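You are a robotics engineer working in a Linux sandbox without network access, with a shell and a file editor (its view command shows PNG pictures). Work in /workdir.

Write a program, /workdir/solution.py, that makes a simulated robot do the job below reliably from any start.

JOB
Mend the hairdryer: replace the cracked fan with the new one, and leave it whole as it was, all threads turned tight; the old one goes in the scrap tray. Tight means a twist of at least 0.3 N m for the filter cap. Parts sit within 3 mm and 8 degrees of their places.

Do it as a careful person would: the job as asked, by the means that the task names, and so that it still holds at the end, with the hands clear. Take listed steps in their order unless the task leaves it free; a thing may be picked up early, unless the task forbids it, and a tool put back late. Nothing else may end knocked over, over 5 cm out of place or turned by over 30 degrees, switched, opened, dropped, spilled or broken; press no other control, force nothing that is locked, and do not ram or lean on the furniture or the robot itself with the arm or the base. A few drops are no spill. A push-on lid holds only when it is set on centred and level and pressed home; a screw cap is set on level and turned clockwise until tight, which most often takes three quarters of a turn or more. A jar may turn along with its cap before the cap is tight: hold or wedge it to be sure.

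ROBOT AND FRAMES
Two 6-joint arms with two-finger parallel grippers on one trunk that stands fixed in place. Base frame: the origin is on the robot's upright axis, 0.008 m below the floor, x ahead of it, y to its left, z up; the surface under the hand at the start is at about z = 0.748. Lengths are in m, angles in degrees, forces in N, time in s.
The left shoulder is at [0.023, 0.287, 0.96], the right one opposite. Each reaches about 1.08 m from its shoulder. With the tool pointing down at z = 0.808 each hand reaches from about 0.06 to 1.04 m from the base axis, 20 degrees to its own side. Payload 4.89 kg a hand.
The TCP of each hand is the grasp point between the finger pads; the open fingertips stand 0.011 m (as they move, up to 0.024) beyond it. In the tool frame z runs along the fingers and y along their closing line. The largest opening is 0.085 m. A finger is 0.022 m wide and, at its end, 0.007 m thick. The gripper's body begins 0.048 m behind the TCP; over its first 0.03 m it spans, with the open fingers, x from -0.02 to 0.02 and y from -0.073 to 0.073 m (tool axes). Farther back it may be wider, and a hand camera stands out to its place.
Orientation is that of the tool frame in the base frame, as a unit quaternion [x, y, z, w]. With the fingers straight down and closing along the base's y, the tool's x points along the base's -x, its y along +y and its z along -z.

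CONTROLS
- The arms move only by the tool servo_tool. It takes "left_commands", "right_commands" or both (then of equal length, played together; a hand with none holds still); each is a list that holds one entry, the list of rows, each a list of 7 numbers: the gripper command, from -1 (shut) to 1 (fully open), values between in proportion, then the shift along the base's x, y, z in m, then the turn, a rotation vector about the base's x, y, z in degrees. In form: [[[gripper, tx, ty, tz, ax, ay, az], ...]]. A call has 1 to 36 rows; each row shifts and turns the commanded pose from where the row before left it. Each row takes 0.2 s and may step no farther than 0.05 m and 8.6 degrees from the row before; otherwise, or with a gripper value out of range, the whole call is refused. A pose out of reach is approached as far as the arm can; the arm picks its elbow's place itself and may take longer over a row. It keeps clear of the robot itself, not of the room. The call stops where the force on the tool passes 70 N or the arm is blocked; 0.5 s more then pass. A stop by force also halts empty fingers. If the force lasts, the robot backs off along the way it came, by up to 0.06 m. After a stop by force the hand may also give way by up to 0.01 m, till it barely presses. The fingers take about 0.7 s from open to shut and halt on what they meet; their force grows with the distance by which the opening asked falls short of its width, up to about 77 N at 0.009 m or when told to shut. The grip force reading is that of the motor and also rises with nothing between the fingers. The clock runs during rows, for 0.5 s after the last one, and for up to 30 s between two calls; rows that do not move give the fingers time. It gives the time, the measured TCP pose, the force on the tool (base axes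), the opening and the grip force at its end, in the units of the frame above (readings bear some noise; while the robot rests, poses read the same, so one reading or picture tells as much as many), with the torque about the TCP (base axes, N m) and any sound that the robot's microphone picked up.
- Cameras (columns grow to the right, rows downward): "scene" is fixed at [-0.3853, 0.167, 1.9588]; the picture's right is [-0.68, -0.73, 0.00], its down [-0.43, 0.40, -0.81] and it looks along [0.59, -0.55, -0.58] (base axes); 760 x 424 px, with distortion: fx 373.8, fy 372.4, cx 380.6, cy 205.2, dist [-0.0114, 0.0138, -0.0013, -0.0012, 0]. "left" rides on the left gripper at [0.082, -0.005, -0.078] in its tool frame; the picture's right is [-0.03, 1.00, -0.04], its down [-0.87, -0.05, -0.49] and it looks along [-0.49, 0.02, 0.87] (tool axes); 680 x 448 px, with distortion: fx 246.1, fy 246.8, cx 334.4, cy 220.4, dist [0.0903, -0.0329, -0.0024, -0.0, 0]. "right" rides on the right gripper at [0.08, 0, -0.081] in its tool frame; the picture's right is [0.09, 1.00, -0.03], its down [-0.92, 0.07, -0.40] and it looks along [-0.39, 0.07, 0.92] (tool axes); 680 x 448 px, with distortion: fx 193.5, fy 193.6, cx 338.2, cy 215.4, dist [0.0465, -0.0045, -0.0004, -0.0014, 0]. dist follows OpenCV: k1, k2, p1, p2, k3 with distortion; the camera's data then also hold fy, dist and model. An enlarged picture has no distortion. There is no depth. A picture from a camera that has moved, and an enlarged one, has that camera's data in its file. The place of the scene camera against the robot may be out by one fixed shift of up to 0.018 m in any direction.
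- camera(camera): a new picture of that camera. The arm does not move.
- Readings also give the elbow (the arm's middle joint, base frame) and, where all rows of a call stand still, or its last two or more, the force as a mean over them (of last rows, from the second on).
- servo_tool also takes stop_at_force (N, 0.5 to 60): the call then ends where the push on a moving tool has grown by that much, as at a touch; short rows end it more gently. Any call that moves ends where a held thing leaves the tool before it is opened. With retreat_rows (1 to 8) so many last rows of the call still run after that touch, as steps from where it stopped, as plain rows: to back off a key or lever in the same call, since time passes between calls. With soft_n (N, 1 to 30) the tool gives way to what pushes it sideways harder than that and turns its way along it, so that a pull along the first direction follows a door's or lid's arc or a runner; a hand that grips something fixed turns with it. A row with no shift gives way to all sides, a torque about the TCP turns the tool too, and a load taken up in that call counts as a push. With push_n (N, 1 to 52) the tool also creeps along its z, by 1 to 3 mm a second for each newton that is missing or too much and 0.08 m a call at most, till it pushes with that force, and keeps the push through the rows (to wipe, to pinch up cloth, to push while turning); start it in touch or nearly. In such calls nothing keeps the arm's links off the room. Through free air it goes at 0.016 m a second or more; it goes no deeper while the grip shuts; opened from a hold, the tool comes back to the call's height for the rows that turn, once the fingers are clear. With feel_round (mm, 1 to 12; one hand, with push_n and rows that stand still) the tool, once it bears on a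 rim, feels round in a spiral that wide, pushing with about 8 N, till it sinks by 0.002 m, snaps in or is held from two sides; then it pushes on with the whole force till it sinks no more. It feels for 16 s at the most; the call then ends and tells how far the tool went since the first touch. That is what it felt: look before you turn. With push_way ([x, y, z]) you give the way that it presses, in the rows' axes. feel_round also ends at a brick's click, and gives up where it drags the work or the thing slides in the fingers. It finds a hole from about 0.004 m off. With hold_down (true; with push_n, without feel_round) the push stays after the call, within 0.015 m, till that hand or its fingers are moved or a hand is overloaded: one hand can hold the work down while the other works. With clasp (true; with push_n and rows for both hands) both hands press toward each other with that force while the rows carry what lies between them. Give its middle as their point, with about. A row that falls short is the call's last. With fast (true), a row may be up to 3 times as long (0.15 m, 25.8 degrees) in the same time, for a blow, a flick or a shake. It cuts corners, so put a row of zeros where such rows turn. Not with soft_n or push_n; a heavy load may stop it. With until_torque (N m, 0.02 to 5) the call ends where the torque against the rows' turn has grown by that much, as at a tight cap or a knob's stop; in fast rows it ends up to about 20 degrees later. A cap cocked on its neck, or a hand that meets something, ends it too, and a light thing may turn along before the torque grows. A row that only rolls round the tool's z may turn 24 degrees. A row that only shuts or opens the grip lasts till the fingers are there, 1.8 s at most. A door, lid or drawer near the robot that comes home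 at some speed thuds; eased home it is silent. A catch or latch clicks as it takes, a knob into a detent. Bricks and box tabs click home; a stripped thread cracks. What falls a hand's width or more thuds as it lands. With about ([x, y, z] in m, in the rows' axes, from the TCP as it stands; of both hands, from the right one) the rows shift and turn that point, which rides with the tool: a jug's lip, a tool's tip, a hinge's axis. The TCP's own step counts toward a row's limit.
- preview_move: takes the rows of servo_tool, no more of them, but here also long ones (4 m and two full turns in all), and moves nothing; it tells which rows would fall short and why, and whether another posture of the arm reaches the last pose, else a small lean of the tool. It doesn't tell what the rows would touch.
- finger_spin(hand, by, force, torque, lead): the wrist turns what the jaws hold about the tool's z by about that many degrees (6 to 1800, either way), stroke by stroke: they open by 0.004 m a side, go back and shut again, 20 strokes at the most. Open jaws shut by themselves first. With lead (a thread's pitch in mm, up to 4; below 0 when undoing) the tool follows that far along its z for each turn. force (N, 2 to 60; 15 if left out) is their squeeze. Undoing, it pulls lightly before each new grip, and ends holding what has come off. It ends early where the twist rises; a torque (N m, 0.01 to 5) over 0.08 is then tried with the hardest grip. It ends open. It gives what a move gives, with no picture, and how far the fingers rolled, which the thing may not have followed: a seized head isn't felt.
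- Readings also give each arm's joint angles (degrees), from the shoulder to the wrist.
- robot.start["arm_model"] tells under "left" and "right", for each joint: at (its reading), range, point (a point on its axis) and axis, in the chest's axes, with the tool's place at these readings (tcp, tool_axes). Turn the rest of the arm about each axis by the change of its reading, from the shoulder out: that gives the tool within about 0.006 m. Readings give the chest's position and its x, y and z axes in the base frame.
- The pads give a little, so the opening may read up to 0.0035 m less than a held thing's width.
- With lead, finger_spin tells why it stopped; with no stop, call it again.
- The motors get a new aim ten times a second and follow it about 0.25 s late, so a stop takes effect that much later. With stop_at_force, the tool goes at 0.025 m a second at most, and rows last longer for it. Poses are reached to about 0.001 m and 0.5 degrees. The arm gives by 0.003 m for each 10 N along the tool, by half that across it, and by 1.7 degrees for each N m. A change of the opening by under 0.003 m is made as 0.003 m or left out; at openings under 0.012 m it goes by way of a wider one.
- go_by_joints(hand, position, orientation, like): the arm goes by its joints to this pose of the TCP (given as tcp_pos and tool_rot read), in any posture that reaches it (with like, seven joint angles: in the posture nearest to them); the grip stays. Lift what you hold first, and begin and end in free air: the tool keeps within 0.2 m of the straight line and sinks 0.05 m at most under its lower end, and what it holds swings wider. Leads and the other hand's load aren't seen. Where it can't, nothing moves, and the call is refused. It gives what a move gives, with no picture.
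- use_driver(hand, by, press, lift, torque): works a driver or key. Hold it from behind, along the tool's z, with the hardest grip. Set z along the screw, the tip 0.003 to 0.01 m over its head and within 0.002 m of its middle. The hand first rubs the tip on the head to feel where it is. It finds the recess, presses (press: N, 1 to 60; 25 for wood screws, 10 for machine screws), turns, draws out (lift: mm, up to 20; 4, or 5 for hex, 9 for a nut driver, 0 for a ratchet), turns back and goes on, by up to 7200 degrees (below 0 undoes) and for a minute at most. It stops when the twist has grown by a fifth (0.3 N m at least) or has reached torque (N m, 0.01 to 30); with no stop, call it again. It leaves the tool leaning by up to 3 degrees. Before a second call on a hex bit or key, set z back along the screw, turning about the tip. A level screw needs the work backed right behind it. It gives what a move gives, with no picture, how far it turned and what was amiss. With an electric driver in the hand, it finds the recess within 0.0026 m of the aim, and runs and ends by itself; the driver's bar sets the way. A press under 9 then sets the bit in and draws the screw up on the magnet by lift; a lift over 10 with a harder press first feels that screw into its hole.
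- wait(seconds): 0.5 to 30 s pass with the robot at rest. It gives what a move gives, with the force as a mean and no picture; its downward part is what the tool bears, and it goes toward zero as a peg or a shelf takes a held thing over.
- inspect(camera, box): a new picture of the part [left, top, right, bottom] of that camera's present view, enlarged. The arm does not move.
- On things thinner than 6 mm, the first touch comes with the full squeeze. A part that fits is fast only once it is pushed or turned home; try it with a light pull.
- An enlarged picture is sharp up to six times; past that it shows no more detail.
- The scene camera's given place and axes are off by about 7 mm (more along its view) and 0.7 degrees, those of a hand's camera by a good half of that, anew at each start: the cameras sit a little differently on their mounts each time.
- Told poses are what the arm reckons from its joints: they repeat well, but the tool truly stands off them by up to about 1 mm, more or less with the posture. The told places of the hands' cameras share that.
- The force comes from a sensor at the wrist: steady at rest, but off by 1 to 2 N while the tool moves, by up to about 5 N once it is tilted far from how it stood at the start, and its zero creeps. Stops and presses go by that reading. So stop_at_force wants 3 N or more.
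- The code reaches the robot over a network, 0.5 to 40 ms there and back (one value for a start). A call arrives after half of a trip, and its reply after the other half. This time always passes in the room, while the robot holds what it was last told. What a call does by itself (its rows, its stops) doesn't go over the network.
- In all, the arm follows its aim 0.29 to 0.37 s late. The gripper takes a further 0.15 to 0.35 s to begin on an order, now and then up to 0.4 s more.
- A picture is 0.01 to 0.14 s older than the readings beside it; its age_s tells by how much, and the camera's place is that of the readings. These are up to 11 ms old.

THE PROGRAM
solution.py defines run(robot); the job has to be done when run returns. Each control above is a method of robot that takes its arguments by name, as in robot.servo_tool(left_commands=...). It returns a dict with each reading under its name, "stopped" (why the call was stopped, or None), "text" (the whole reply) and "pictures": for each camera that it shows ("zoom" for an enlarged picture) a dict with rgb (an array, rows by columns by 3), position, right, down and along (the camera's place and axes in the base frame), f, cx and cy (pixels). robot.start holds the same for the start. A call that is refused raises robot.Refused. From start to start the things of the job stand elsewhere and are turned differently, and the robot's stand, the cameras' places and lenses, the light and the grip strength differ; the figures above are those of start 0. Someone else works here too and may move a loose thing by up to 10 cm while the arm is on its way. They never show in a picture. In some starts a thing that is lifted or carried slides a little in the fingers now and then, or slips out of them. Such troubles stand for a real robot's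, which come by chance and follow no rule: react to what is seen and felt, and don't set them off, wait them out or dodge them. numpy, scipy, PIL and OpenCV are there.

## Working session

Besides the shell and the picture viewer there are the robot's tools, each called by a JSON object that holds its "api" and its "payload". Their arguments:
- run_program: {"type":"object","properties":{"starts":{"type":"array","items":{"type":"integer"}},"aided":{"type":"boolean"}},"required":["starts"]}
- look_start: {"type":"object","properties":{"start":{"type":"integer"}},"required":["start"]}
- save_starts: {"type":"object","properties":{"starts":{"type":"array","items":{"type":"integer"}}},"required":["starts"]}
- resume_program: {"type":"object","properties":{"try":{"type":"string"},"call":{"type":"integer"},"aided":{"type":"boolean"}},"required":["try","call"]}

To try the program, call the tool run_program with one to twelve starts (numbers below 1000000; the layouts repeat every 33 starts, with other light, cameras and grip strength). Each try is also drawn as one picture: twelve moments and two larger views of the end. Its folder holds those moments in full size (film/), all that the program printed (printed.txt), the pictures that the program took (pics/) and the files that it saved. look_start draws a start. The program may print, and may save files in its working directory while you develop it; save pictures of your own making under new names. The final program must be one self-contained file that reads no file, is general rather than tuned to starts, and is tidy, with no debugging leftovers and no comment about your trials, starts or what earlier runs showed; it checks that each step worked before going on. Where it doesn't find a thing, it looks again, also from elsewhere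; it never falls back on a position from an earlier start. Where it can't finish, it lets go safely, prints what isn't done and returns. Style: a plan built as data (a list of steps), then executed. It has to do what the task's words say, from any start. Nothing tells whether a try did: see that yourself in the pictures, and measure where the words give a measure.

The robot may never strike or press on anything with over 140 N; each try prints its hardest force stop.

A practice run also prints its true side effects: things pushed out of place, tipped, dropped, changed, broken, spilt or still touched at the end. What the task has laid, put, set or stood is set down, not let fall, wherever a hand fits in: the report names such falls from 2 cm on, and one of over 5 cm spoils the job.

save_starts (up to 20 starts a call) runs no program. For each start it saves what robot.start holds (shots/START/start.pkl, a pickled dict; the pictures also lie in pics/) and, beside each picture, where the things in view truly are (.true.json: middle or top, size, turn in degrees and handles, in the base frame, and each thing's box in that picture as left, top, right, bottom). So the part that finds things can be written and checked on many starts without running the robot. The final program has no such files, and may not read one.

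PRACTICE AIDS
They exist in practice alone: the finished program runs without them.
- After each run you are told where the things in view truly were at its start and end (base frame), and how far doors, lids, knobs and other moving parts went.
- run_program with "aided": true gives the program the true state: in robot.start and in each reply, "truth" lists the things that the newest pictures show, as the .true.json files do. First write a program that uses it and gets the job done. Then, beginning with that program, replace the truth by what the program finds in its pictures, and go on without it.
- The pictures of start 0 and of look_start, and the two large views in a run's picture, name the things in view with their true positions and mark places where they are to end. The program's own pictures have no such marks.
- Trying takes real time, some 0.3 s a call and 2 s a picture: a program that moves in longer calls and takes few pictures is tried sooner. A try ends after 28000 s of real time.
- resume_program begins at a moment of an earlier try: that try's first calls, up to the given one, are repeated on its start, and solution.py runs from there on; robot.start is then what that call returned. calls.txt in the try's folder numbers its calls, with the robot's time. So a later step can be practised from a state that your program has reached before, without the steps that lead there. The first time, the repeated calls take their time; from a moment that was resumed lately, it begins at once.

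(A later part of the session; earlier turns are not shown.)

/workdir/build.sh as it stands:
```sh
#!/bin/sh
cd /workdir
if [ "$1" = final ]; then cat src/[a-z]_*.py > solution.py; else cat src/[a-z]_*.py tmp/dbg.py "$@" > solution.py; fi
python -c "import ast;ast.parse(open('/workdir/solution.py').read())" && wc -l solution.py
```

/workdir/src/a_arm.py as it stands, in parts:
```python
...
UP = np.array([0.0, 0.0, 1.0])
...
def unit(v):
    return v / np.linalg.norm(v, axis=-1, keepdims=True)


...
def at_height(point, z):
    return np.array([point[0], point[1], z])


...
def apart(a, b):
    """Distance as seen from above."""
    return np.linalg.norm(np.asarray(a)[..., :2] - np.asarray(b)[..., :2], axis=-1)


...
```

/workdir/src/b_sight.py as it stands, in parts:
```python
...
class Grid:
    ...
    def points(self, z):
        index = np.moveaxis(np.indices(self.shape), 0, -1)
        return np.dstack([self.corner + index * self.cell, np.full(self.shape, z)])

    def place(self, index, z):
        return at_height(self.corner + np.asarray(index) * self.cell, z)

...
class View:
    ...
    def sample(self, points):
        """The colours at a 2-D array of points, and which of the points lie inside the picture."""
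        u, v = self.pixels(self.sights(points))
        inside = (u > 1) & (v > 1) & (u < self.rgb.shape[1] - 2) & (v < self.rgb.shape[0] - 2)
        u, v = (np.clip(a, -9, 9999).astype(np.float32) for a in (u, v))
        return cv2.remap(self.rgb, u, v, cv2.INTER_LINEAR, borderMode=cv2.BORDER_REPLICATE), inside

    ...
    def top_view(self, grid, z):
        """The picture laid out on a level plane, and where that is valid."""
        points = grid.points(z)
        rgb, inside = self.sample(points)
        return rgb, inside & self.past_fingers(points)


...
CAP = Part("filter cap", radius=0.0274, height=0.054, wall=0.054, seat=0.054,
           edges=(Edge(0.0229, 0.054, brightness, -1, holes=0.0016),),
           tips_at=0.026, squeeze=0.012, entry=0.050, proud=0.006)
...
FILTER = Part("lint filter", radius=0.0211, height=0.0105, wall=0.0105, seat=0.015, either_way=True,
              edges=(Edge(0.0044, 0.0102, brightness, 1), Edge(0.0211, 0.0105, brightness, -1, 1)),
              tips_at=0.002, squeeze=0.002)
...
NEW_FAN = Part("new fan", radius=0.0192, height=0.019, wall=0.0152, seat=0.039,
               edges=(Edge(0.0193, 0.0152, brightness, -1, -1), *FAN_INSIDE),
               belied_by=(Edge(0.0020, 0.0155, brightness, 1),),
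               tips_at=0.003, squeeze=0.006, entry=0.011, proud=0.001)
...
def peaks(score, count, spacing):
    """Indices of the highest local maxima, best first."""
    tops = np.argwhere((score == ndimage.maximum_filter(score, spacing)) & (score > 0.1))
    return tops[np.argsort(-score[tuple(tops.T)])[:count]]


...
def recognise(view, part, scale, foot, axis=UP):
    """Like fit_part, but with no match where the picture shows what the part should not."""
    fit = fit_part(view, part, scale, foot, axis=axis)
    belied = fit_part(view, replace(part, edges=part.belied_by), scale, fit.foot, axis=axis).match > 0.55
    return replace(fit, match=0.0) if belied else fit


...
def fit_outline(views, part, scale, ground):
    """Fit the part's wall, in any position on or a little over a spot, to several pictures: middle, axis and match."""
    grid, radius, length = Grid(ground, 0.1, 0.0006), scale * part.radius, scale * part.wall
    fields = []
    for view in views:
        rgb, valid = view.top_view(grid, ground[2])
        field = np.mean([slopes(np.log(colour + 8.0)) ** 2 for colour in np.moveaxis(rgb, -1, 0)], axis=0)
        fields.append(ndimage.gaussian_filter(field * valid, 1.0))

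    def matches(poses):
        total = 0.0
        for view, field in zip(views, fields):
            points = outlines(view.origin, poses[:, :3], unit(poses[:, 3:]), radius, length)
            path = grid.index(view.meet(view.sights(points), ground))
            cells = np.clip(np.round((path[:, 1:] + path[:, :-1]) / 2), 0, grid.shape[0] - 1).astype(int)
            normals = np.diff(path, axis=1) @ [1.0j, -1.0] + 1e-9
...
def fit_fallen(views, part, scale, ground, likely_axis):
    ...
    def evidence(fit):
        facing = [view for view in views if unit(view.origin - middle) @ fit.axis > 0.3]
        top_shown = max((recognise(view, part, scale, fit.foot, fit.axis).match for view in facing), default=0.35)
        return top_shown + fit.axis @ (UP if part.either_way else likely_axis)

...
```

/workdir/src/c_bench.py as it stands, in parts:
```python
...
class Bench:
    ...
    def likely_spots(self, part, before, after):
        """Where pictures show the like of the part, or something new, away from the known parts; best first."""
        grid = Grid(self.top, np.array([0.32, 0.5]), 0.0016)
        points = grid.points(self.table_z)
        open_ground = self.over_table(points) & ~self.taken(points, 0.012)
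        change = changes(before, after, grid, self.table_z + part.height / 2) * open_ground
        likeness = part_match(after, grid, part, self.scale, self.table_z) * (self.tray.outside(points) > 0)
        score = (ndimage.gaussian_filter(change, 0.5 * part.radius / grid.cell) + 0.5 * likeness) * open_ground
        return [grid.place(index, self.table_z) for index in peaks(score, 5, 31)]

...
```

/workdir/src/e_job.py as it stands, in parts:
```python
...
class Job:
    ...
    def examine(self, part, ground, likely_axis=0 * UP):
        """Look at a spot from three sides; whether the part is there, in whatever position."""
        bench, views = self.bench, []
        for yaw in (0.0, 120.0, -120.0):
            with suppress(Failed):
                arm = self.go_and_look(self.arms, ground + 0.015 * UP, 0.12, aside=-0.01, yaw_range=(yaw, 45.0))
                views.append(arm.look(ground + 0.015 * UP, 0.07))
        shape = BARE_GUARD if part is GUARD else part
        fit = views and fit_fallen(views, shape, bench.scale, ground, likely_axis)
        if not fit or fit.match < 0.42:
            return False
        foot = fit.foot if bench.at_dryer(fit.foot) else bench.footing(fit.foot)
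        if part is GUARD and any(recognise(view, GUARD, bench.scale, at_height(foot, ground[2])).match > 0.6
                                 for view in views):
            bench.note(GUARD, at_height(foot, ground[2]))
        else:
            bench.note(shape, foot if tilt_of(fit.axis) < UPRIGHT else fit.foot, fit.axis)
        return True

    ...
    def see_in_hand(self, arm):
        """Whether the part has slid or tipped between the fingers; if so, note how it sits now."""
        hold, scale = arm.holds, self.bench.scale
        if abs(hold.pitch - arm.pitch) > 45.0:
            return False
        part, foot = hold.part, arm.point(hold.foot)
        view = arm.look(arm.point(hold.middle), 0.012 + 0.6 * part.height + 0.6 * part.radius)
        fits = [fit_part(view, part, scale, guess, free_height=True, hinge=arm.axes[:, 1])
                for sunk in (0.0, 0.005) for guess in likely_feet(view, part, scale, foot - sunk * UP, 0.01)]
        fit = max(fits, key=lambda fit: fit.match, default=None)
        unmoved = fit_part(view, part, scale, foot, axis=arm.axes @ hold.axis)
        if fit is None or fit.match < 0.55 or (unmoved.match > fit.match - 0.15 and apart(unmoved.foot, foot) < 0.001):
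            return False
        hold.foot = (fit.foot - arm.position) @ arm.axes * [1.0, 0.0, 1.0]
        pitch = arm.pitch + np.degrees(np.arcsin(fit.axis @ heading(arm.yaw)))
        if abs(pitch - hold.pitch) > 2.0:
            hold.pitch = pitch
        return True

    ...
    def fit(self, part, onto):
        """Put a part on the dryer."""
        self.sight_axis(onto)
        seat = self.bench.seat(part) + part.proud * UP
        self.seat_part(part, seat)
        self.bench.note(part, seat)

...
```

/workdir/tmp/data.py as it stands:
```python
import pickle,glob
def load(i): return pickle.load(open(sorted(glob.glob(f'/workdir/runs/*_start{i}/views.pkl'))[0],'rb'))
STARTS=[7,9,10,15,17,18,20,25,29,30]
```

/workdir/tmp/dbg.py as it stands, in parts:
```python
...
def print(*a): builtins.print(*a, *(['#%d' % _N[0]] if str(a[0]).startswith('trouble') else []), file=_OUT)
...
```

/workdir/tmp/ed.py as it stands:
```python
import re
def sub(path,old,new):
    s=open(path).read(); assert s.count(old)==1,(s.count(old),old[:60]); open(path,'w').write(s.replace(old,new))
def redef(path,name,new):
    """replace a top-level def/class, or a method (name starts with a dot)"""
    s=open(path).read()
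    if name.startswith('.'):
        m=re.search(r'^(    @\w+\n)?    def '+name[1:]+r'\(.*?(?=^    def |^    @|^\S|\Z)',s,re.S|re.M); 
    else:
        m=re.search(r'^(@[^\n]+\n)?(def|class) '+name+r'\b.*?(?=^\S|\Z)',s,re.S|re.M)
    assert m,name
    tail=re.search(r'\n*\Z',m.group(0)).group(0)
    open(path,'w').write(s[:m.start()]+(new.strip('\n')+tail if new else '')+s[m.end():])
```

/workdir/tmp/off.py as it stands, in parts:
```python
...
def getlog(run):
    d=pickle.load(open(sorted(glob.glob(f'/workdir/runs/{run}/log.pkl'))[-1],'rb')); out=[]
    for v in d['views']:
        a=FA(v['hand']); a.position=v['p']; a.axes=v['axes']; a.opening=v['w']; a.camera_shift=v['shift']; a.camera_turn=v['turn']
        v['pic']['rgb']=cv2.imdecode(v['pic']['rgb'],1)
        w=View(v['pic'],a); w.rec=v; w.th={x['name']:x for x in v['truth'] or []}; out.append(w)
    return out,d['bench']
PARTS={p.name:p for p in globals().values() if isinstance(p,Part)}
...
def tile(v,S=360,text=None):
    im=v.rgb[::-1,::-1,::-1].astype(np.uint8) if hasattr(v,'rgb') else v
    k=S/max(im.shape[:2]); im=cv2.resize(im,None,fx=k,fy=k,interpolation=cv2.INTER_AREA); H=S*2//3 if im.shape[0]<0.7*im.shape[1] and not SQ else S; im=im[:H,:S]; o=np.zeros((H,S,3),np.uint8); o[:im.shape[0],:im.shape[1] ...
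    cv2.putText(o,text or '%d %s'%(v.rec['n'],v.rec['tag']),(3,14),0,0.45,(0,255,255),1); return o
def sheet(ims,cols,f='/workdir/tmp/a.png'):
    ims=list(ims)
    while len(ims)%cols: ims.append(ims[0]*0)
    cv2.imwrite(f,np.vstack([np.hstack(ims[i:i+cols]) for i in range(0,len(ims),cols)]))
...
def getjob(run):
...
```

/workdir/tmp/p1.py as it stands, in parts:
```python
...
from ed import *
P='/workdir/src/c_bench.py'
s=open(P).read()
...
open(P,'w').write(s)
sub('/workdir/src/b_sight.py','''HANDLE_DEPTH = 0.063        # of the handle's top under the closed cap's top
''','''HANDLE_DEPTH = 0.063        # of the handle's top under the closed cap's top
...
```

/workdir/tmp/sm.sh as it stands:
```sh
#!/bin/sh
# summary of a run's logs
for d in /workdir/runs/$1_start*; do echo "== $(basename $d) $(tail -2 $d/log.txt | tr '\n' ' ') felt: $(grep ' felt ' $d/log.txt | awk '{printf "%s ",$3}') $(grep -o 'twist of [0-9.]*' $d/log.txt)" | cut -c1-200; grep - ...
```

{"api": "run_program", "payload": {"starts": [0,1,4,7,26,27], "aided": true}}

```text
start 0: the program ran to its end; ended at 2392 s after 1638 calls; force stops 0; side effects: none; picture: runs/032_start0/film.png
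truly, at the start (base frame, m): new fan middle [0.651, -0.27, 0.757], turned 85.0 degrees; filter cap middle [0.777, -0.088, 0.899], turned -89.0 degrees; scrap tray inside top [0.789, 0.074, 0.752], turned -81.0 degrees; pen pot middle [0.707, -0.447, 0.797], turned -142.0 degrees; green hair spike middle [0.783, -0.325, 0.788], turned -146.0 degrees; hair color box middle [0.845, -0.203, 0.825], turned -139.0 degrees; blue hair spike middle [0.786, -0.405, 0.793], turned -98.0 degrees; cordless hairdryer middle [0.834, -0.087, 0.828], turned -89.0 degrees
truly, at the end (base frame, m): fan guard middle [0.777, -0.088, 0.9], turned -66.0 degrees; lint filter middle [0.778, -0.087, 0.917], turned -85.0 degrees; new fan middle [0.777, -0.088, 0.896], turned -82.0 degrees; filter cap middle [0.777, -0.088, 0.899], turned 39.0 degrees; cracked fan middle [0.789, 0.074, 0.761], turned 177.0 degrees; scrap tray inside top [0.789, 0.074, 0.752], turned -81.0 degrees; pen pot middle [0.707, -0.447, 0.797], turned -142.0 degrees

start 1: the program ran to its end; ended at 345 s after 241 calls; force stops 0; side effects: dryer cap on the floor; picture: runs/032_start1/film.png
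truly, at the start (base frame, m): new fan middle [0.719, -0.124, 0.758], turned -26.0 degrees; filter cap middle [0.819, -0.051, 0.902], turned -94.0 degrees; scrap tray inside top [0.83, 0.111, 0.753], turned -77.0 degrees; blue hair spike middle [0.717, -0.388, 0.793], turned -40.0 degrees; display head middle [0.802, -0.501, 0.853], turned -52.0 degrees; green hair spike middle [0.804, -0.341, 0.788], turned -76.0 degrees; yellow hair spike middle [0.861, -0.393, 0.795], turned -90.0 degrees; hair color box middle [0.911, -0.254, 0.826], turned -79.0 degrees; orange hair spike middle [0.876, -0.333, 0.782], turned -96.0 degrees
truly, at the end (base frame, m): fan guard middle [0.819, -0.052, 0.903], turned -93.0 degrees; lint filter middle [0.819, -0.052, 0.92], turned -93.0 degrees; new fan middle [0.719, -0.124, 0.758], turned -26.0 degrees; filter cap middle [0.258, -0.161, 0.036], turned 118.0 degrees; scrap tray inside top [0.83, 0.111, 0.753], turned -77.0 degrees; cordless hairdryer middle [0.877, -0.055, 0.83], turned -93.0 degrees; scrap tray middle [0.83, 0.111, 0.762], turned -77.0 degrees; hair color box middle [0.911, -0.254, 0.826], turned -79.0 degrees; green hair spike middle [0.804, -0.341, 0.788], turned -76.0 degrees; orange hair spike middle [0.876, -0.333, 0.782], turned -96.0 degrees; blue hair spike middle [0.717, -0.388, 0.793], turned -40.0 degrees; dryer leaflet middle [1.103, -0.096, 0.874], turned -85.0 degrees; yellow hair spike middle [0.861, -0.393, 0.795], turned -90.0 degrees

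start 4: the program ran to its end; ended at 333 s after 224 calls; force stops 0; side effects: dryer cap on the floor; picture: runs/032_start4/film.png
truly, at the start (base frame, m): new fan middle [0.754, -0.247, 0.756], turned -53.0 degrees; filter cap middle [0.781, -0.133, 0.898], turned -93.0 degrees; scrap tray inside top [0.817, 0.017, 0.751], turned -86.0 degrees; green hair spike middle [0.7, -0.383, 0.786], turned -130.0 degrees; blue hair spike middle [0.674, -0.489, 0.791], turned -69.0 degrees; cordless hairdryer middle [0.839, -0.136, 0.827], turned -93.0 degrees; scrap tray middle [0.817, 0.017, 0.76], turned -86.0 degrees; yellow hair spike middle [0.814, -0.423, 0.793], turned -102.0 degrees; display head middle [0.807, -0.581, 0.852], turned -85.0 degrees
truly, at the end (base frame, m): fan guard middle [0.781, -0.134, 0.899], turned -96.0 degrees; lint filter middle [0.782, -0.134, 0.916], turned -100.0 degrees; new fan middle [0.754, -0.247, 0.756], turned -53.0 degrees; filter cap middle [1.029, 0.471, 0.034], turned 99.0 degrees; scrap tray inside top [0.817, 0.017, 0.751], turned -86.0 degrees; cordless hairdryer middle [0.839, -0.136, 0.827], turned -92.0 degrees; scrap tray middle [0.817, 0.017, 0.76], turned -86.0 degrees; green hair spike middle [0.7, -0.383, 0.786], turned -130.0 degrees; yellow hair spike middle [0.814, -0.423, 0.793], turned -102.0 degrees; orange hair spike middle [0.89, -0.397, 0.781], turned -57.0 degrees; dryer leaflet middle [1.071, -0.187, 0.873], turned -89.0 degrees; blue hair spike middle [0.674, -0.489, 0.791], turned -69.0 degrees

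start 7: the program ran to its end; ended at 290 s after 192 calls; force stops 0; side effects: dryer cap on the floor; picture: runs/032_start7/film.png
truly, at the start (base frame, m): new fan middle [0.735, -0.188, 0.748], turned 1.0 degrees; filter cap middle [0.779, -0.114, 0.888], turned -94.0 degrees; scrap tray inside top [0.817, 0.042, 0.742], turned -84.0 degrees; hair color box middle [0.646, -0.3, 0.816], turned -14.0 degrees; display head middle [0.713, -0.545, 0.85], turned -60.0 degrees; blue hair spike middle [0.677, -0.367, 0.786], turned -72.0 degrees; hair spray can middle [0.802, -0.286, 0.844], turned -176.0 degrees; green hair spike middle [0.734, -0.348, 0.781], turned -91.0 degrees; yellow hair spike middle [0.799, -0.395, 0.788], turned -149.0 degrees; hair color box middle [0.864, -0.475, 0.816], turned -134.0 degrees; orange hair spike middle [0.844, -0.368, 0.775], turned -54.0 degrees; cordless hairdryer middle [0.835, -0.118, 0.818], turned -94.0 degrees
truly, at the end (base frame, m): fan guard middle [0.779, -0.113, 0.89], turned -94.0 degrees; lint filter middle [0.779, -0.113, 0.906], turned -94.0 degrees; new fan middle [0.735, -0.188, 0.748], turned 1.0 degrees; filter cap middle [0.323, 0.874, 0.026], turned -88.0 degrees; scrap tray inside top [0.817, 0.042, 0.742], turned -84.0 degrees; cordless hairdryer middle [0.835, -0.117, 0.818], turned -94.0 degrees; scrap tray middle [0.817, 0.042, 0.752], turned -84.0 degrees; hair color box middle [0.646, -0.3, 0.816], turned -14.0 degrees; hair spray can middle [0.802, -0.286, 0.844], turned -176.0 degrees; green hair spike middle [0.734, -0.348, 0.781], turned -91.0 degrees; orange hair spike middle [0.844, -0.368, 0.775], turned -54.0 degrees; dryer leaflet middle [1.043, -0.147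, 0.867], turned -95.0 degrees; yellow hair spike middle [0.799, -0.395, 0.788], turned -149.0 degrees

start 26: the program ran to its end; ended at 2658 s after 1869 calls; force stops 0; side effects: none; picture: runs/032_start26/film.png
truly, at the start (base frame, m): new fan middle [0.873, -0.074, 0.748], turned -143.0 degrees; filter cap middle [0.78, 0.007, 0.895], turned -91.0 degrees; scrap tray inside top [0.795, 0.189, 0.743], turned -102.0 degrees; green hair spike middle [0.704, -0.289, 0.778], turned -151.0 degrees; brush cup middle [0.724, -0.178, 0.789], turned -28.0 degrees; blue hair spike middle [0.761, -0.328, 0.783], turned -57.0 degrees
truly, at the end (base frame, m):

start 27: the program ran to its end; ended at 352 s after 254 calls; force stops 0; side effects: dryer cap on the floor; picture: runs/032_start27/film.png
truly, at the start (base frame, m): new fan middle [0.704, -0.176, 0.748], turned -5.0 degrees; filter cap middle [0.804, -0.155, 0.894], turned -95.0 degrees; scrap tray inside top [0.824, 0.023, 0.742], turned -114.0 degrees; neck duster middle [0.684, -0.341, 0.808], turned -99.0 degrees; silver shampoo bottle middle [0.829, -0.294, 0.833], turned -30.0 degrees; blue hair spike middle [0.715, -0.426, 0.787], turned -76.0 degrees; cordless hairdryer middle [0.863, -0.16, 0.82], turned -95.0 degrees; green hair spike middle [0.788, -0.44, 0.782], turned -95.0 degrees; display head middle [0.733, -0.623, 0.855], turned -95.0 degrees; orange hair spike middle [0.858, -0.367, 0.775], turned -128.0 degrees
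truly, at the end (base frame, m): fan guard middle [0.804, -0.155, 0.895], turned -95.0 degrees; lint filter middle [0.805, -0.156, 0.912], turned -95.0 degrees; new fan middle [0.704, -0.176, 0.748], turned -5.0 degrees; filter cap middle [-0.068, -1.193, 0.026], turned 70.0 degrees; scrap tray inside top [0.824, 0.024, 0.742], turned -115.0 degrees; scrap tray middle [0.824, 0.024, 0.751], turned -115.0 degrees; cordless hairdryer middle [0.863, -0.16, 0.82], turned -95.0 degrees; silver shampoo bottle middle [0.829, -0.294, 0.833], turned -30.0 degrees; neck duster middle [0.684, -0.341, 0.808], turned -99.0 degrees; dryer leaflet middle [1.064, -0.208, 0.866], turned -96.0 degrees; blue hair spike middle [0.715, -0.426, 0.787], turned -76.0 degrees; green hair spike middle [0.788, -0.44, 0.782], turned -95.0 degrees; yellow hair spike middle [0.881, -0.446, 0.789], turned -68.0 degrees
```

```bash
cd /workdir && tmp/sm.sh 032 22 'DROP|examine|trouble|Error'
```

```text
== 032_start0 the hairdryer is mended calls 1638 cpu 89  felt: 4.9 8.2 0.1 0.0  twist of 0.77
DROP filter cap [ -35.9 -110.5 75.4] tilt 60
 #347 examine filter cap [-115.2 -116. -178.3] ('filter cap', 'tilt 180', 'vs truth', array([-76.7, 10. , -48.9])) 60
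 #414 examine filter cap [-110. 55. -178.3] ('filter cap', 'tilt 90', 'vs truth', array([ 0.1, 0.2, -1.1])) 90
DROP fan guard [-91.9 -87.5 23.4] tilt 90
DROP lint filter [-129.9 -73.5 6.4] tilt 180
 #561 examine fan guard [-113.6 -79.2 -178.3] ('bare fan guard', 'tilt 89', 'vs truth', array([-0. , -0.1, -1.5])) 90
 #623 examine lint filter [-132.8 -72.8 -178.3] ('lint filter', 'tilt 0', 'vs truth', array([-0.3, 0.2, -1.1])) 180
 #710 examine bare fan guard [-125. -65. -178.3] ('bare fan guard', 'tilt 91', 'vs truth', array([-0.3, -0.2, -0.7])) 90
trouble: the lint filter slipped out of the fingers #757
 #825 examine lint filter [-129.6 175.2 -178.3] ('lint filter', 'tilt 0', 'vs truth', array([-0.8, 0.2, -1.1])) 0
DROP cracked fan [ 22.1 -98.5 9.4] tilt 0
 #1087 examine cracked fan [ 20.8 -100. -178.3] ('cracked fan', 'tilt 0', 'vs truth', array([ 0.7, -1.3, 0.1])) 0
DROP new fan [-28.9 -92.4 9.4] tilt 0
 #1258 examine new fan [ -30.4 -93.6 -178.3] ('new fan', 'tilt 0', 'vs truth', array([0.2, 0.6, 0.1])) 0
== 032_start1  calls 241 cpu 17  felt: 7.7 8.8  
DROP filter cap [-561.1 -109.3 -712.2] tilt 180
 if min(_TH[n]['centre'][2] for n in [part.name] + ['lint filter'] * (part is GUARD)) < b.table_z: raise SystemError('floor')
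SystemError: floor
== 032_start26 not done: take the hands clear calls 1869 cpu 156  felt: 1.7 -0.8  
 #184 examine new fan [ 91.2 -80.8 -184.1] ('new fan', 'tilt 0', 'vs truth', array([-0.2, 0.6, 0.4])) 0
DROP filter cap [-100.2 111.1 28.4] tilt 90
 #354 examine filter cap [-104. 96.8 -184.1] ('filter cap', 'tilt 88', 'vs truth', array([ 0.2, 0.5, -0.2])) 90
 #412 examine filter cap [-110. 85. -184.1] ('filter cap', 'tilt 91', 'vs truth', array([ 0.1, 0.4, -0.7])) 90
 #524 examine filter cap [ -84.8 79.2 -184.1] ('filter cap', 'tilt 180', 'vs truth', array([-0.1, -0.2, -0.7])) 180
 #590 examine filter cap [-110. 85. -184.1] ('filter cap', 'tilt 90', 'vs truth', array([-0.5, 0.3, -0.9])) 90
DROP fan guard [-82.2 180.1 24.4] tilt 134
DROP lint filter [-59.2 171.1 18.4] tilt 126
 #722 examine fan guard [ -89.6 192.8 -184.1] ('bare fan guard', 'tilt 134', 'vs truth', array([ 0. , 0.3, -0.2])) 134
 #785 examine lint filter [ -57.6 84. -184.1] False 126
 #815 examine lint filter [ -83.2 224.8 -184.1] ('lint filter', 'tilt 69', 'vs truth', array([-33.7, 14.1, 15.7])) 126
trouble: the fingers did not get hold of the lint filter #836
 #913 examine fan guard [ -88. 196. -184.1] ('bare fan guard', 'tilt 135', 'vs truth', array([-0.6, 0. , -0.1])) 134
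 #983 examine lint filter [ -57.6 82.4 -184.1] False 125
 #1004 examine lint filter [ -83.2 226.4 -184.1] ('lint filter', 'tilt 64', 'vs truth', array([-35.1, 15.7, 18.4])) 125
trouble: something is in the way where the lint filter was to stand #1046
 #1157 examine fan guard [ -62.4 -79.2 -184.1] ('bare fan guard', 'tilt 180', 'vs truth', array([ 0.5, 0.3, -0.4])) 180
 #1222 examine lint filter [ -57.6 85.6 -184.1] False 124
 #1253 examine lint filter [ -57.6 151.2 -184.1] ('lint filter', 'tilt 56', 'vs truth', array([-1. , -0.2, 0.5])) 124
trouble: the lint filter met nothing to stand on #1290
 #1398 examine fan guard [ -62.4 -79.2 -184.1] ('bare fan guard', 'tilt 179', 'vs truth', array([ 0.3, 0.3, -0.7])) 180
 #1464 examine lint filter [-126.4 205.6 -184.1] ('lint filter', 'tilt 0', 'vs truth', array([ 0.1, -0. , -1. ])) 180
== 032_start27  calls 254 cpu 17  felt: 0.8 -1.3  
DROP filter cap [ -871.9 -1038.1 -712.1] tilt 90
 if min(_TH[n]['centre'][2] for n in [part.name] + ['lint filter'] * (part is GUARD)) < b.table_z: raise SystemError('floor')
SystemError: floor
== 032_start4  calls 224 cpu 17  felt: 3.6 7.2  
DROP filter cap [ 247.7 604.2 -712.6] tilt 180
 if min(_TH[n]['centre'][2] for n in [part.name] + ['lint filter'] * (part is GUARD)) < b.table_z: raise SystemError('floor')
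SystemError: floor
== 032_start7  calls 192 cpu 17  felt: 6.1 11.4  
DROP filter cap [-455. 984.7 -712.8] tilt 90
 if min(_TH[n]['centre'][2] for n in [part.name] + ['lint filter'] * (part is GUARD)) < b.table_z: raise SystemError('floor')
SystemError: floor
```

```bash
cd /workdir && grep -A5 'find the new fan' runs/032_start26/log.txt | cut -c1-150; grep -B9 -A2 'lint filter slipped' runs/032_start0/log.txt | tr -s ' ' | cut -c1-170; sed -n '/#825 examine/,/see where the scrap/p' runs/032_start0/log.txt | grep -E "close|lower|hand|feel" | tr -s ' ' | cut -c1-150;  sed -n '/#354 examine/,/#524 examine/p' runs/032_start26/log.txt | tr -s ' ' | cut -c1-130 | head -24; cd tmp; python - <<'E'
from off import *
V,b=getlog('032_start26')
sheet([tile(v,400) for v in V if v.rec['tag'] in('locate','examine') and (v.rec['n']<135 or 330<v.rec['n']<413)],4)
E
```

```text
find the new fan
    #119 travel left [ -22.4 -463.2 -184.1] yaw -51 pitch 50 score 23.1
    #120 locate left new fan 0.12 None
    #164 travel right [  91.2  -80.8 -169.1] yaw 43 pitch 10 score 23.2
    #173 travel right [  91.2  -80.8 -169.1] yaw 75 pitch 30 score 17.0
    #183 travel left [  91.2  -80.8 -169.1] yaw -75 pitch 10 score 20.9
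 #726 close bare fan guard w 44.6 of 46.1 26.6 [0.4 0.1 0.1]
 #731 travel left [-110. -65. -178.3] yaw -43 pitch 40 score -0.1
 #732 in hand bare fan guard vs truth [-0.1 -0. 3.5] 1
 #733 lower 3.2 [0.7 0.1 1.6]
 #736 locate left bare fan guard 0.025 vs guess [ 1.6 -0.4 0. ] vs truth [ 0.5 -0.9 -0.4]
 #747 travel left [-124.6 175. -178.3] yaw -25 pitch 0 score 9.1
 #748 locate left lint filter 0.025 vs guess [ 0.1 -0.8 0. ] vs truth [ 0.4 -0.3 -0.4]
 #756 close lint filter w 42.1 of 42.3 7.8 [ 0.2 0. -0.5]
 #757 {} stopped in row 4 (left hand): the held thing left the tool; the comman {} [0.1, -0.4, -0.6] [0.04, 0.03, -0.04]
trouble: the lint filter slipped out of the fingers #757
put the fan guard aside, with the lint filter on it
 #802 travel left [-129.6 175.2 -163.3] yaw -30 pitch 0 score 44.2
 #847 close lint filter w 40.3 of 42.3 0.8 [ 0. -0.2 0.1]
 #854 in hand lint filter SLID [ 7.3 0. -12.6] 4 vs truth [-4.7 -3.5 11.8] 1
 #861 in hand lint filter vs truth [-4.7 -4. 11.9] 5
 #865 lower 11.9 [1.4 0.3 0.9]
 #891 close lint filter w 41.0 of 42.3 5.9 [ 0.6 -0.7 0.5]
 #901 in hand lint filter SLID [ 0.5 0. -1.8] 0 vs truth [-0.9 -0.3 2.5] 2
 #908 in hand lint filter vs truth [-0.9 0.8 2.5] 3
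 #911 lower 1.2 [-0.2 -0.7 0.8]
 #932 close fan guard w 45.7 of 46.1 34.2 [ 0.1 -0.2 0.3]
 #939 in hand fan guard SLID [ 0.5 0. -0.3] 0 vs truth [ 0.1 0.5 -0.2] 0
 #945 in hand fan guard vs truth [ 0.2 0.2 -0.3] 0
 #946 lower 0.9 [ 1.2 -0.2 0.8]
 #354 examine filter cap [-104. 96.8 -184.1] ('filter cap', 'tilt 88', 'vs truth', array([ 0.2, 0.5, -0.2])) 90
 #366 travel right [-100.1 111.6 -155.9] yaw -23 pitch 0 score -6.0
 #375 close filter cap w 57.8 of 56.7 65.1 [0.3 0.1 0.6]
 #384 travel right [-110. 85. -184.1] yaw -104 pitch -2 score 21.3
 #384 in hand filter cap vs truth [ 5.9 27.1 39.4] 87
 #385 lower 1.0 [-0.4 0.4 0.4]
 #386 MOVED filter cap [0.67, 0.093, 0.767] -> [0.678, 0.09, 0.767] tilt 90
 #393 travel right [-110. 85. -169.1] yaw 40 pitch 0 score 44.2
 #400 travel right [-110. 85. -169.1] yaw 76 pitch 0 score 43.4
 #411 travel left [-110. 85. -169.1] yaw -76 pitch 0 score 42.7
 outline match 0.66 in 3 views
 #412 examine filter cap [-110. 85. -184.1] ('filter cap', 'tilt 91', 'vs truth', array([ 0.1, 0.4, -0.7])) 90
 #422 travel left [-100.1 82.6 -156.4] yaw -112 pitch -50 score 11.4
 #431 close filter cap w 58.1 of 56.7 64.3 [-0.1 -0.2 0. ]
 #440 travel left [-110. 85. -184.1] yaw -44 pitch 40 score 8.0
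 #441 in hand filter cap vs truth [ 0. -0.1 2.2] 177
 #445 lower 2.0 [ 1.6 -0.2 1.3]
 #448 locate left filter cap 0.025 None
 #458 travel right [-110. 85. -184.1] yaw 40 pitch 0 score 44.2
 #459 locate right filter cap 0.12 None
 #502 travel left [ -84.8 79.2 -169.1] yaw -28 pitch 0 score 43.7
 #511 travel right [ -84.8 79.2 -169.1] yaw 95 pitch 0 score 42.7
 #523 travel left [ -84.8 79.2 -169.1] yaw -76 pitch 0 score 42.8
 outline match 0.73 in 3 views
```

View /workdir/tmp/a.png

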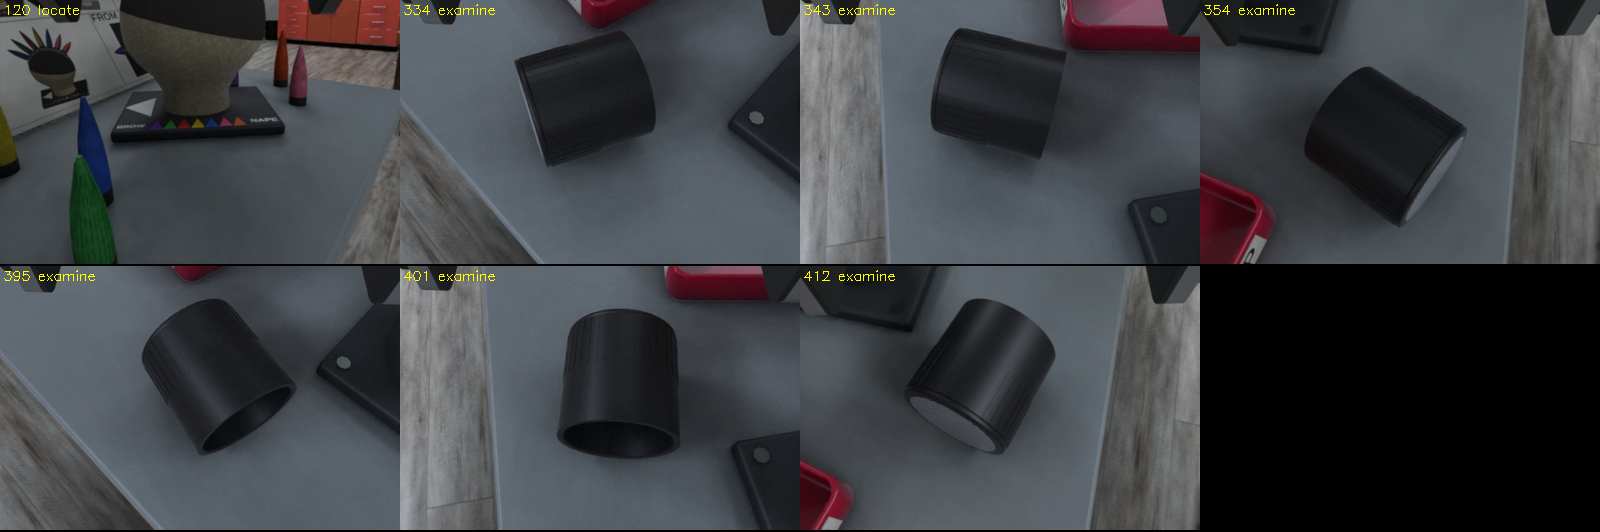

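```bash
cd /workdir && python - <<'E'
import sys; sys.path.insert(0,'tmp')
from ed import *
p='src/b_sight.py'
sub(p,'if unit(view.origin - middle) @ fit.axis > 0.3]','if unit(view.origin - fit.foot - part.wall * fit.axis) @ fit.axis > 0.25]')
sub(p,'(UP if part.either_way else likely_axis)','(UP if part.either_way else 0.25 * likely_axis)')
p='src/c_bench.py'
sub(p,'''        score = (ndimage.gaussian_filter(change, 0.5 * part.radius / grid.cell) + 0.5 * likeness) * open_ground
        return [grid.place(index, self.table_z) for index in peaks(score, 5, 31)]''','''        score = 2.0 * ndimage.gaussian_filter(change, 0.5 * part.radius / grid.cell) + likeness
        score -= 0.6 * np.maximum(apart(points, self.top) - 0.2, 0.0)
        return [grid.place(index, self.table_z) for index in peaks(score * open_ground, 5, 31)]''')
p='src/e_job.py'
sub(p,'if abs(hold.pitch - arm.pitch) > 45.0:','if hold.part is FILTER or abs(hold.pitch - arm.pitch) > 45.0:')
E
cd tmp && cat > t25.py <<'E'
from off import *
for r in sorted(sum((glob.glob('/workdir/runs/%s_*'%a) for a in sys.argv[1:]),[])):
    r=r.split('/')[-1]; job,V,th=getjob(r); b=job.bench
    t0=next(v.th['new fan'] for v in V if 'new fan' in v.th)
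    sp=b.likely_spots(NEW_FAN,job.views,job.views)
    print(r,''.join('*' if apart(s,t0['centre'])<0.012 else '.' for s in sp),end=' ')
    after=[v for v in V if v.rec['tag']=='run'][:12]
    if after:
        things={n:th[n] for n in ('filter cap','fan guard','lint filter','cracked fan','new fan') if n in th and th[n]['centre'][2]>b.table_z}
        for n,x in things.items():
            b.feet={PARTS[m]:at_height(y['centre'],b.table_z) for m,y in things.items() if apart(y['centre'],x['centre'])>0.01}
            d=[apart(s,x['centre']) for s in b.likely_spots(PARTS[n],job.views,after)]
            print('|',n[:8],int(np.argmin(d)),'%.0f'%(min(d)*1e3),end=' ')
    print()
E
python t25.py 027 030 032; python - <<'E'
from off import *
V,b=getlog('032_start26')
for lo,hi in((330,355),(390,413),(560,591)):
    vs=[v for v in V if v.rec['tag']=='examine' and lo<v.rec['n']<hi]; g=at_height(vs[0].rec['at'],b['table_z']); s=b['scale']
    m,a,_=fit_outline(vs,CAP,s,g)
    for w in(a,-a):
        f=m-s*CAP.wall/2*w; print(w,[('%.2f'%(unit(v.origin-f-CAP.wall*w)@w),'%.2f'%recognise(v,CAP,s,f,w).match) for v in vs])
E
```

```text
027_start10 *.... 
027_start12 *.... 
027_start13 *.... 
027_start14 *.... 
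027_start16 .*... 
027_start19 *.... 
027_start21 *.... 
027_start22 *.... 
027_start23 *.... 
027_start24 *.... 
027_start25 *.... 
027_start28 *.... 
030_start0 *.... 
030_start1 *.... | filter c 0 26 | fan guar 0 13 | cracked  0 7 | new fan 0 1 
030_start15 *.... | filter c 0 26 | fan guar 0 10 | lint fil 0 0 | cracked  0 0 | new fan 0 1 
030_start17 *.... | fan guar 0 6 | lint fil 0 2 | cracked  0 4 | new fan 0 4 
030_start18 *.... | cracked  0 2 | new fan 0 2 
030_start2 *.... | filter c 0 6 | fan guar 1 97 | new fan 0 3 
030_start20 *.... | filter c 0 7 | fan guar 2 84 | lint fil 0 3 | new fan 0 5 
030_start4 *.... | fan guar 0 1 | lint fil 0 23 | cracked  0 2 | new fan 0 3 
030_start5 *.... | lint fil 0 1 | cracked  0 5 | new fan 0 4 
030_start6 *.... | new fan 0 4 
030_start7 *.... | filter c 0 2 | fan guar 0 2 | lint fil 0 25 | cracked  0 1 | new fan 1 3 
030_start8 *.... 
032_start0 *.... 
032_start1 *.... 
032_start26 *.... 
032_start27 *.... 
032_start4 *.... 
032_start7 *.... 
[ 0.89 -0.46  0.03] [('-0.25', '0.00'), ('0.01', '0.00'), ('-0.33', '0.00')]
[-0.89  0.46 -0.03] [('-0.00', '0.00'), ('-0.25', '0.00'), ('0.08', '0.17')]
[0.27 0.96 0.01] [('-0.44', '0.00'), ('-0.51', '0.00'), ('0.25', '0.47')]
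[-0.27 -0.96 -0.01] [('0.21', '0.00'), ('0.29', '0.00'), ('-0.46', '0.00')]
[-0.81 -0.59  0.  ] [('0.30', '0.00'), ('0.21', '0.00'), ('-0.27', '0.00')]
[ 0.81  0.59 -0.  ] [('-0.52', '0.00'), ('-0.44', '0.00'), ('0.03', '0.00')]
```

```bash
cd /workdir && python - <<'E'
import sys; sys.path.insert(0,'tmp')
from ed import *
p='src/b_sight.py'
sub(p,'@ fit.axis > 0.25]','@ fit.axis > 0.2]')
sub(p,'''        rgb, valid = view.top_view(grid, ground[2])
        field = np.mean''','''        rgb, inside = view.sample(grid.points(ground[2]))
        field = np.mean''')
sub(p,'gaussian_filter(field * valid, 1.0)','gaussian_filter(field * inside, 1.0)')
sub('src/e_job.py','0.12, aside=-0.01,','0.12, aside=-0.055,')
E
./build.sh; cp -r src tmp/src_v2
```

```text
1788 solution.py
```

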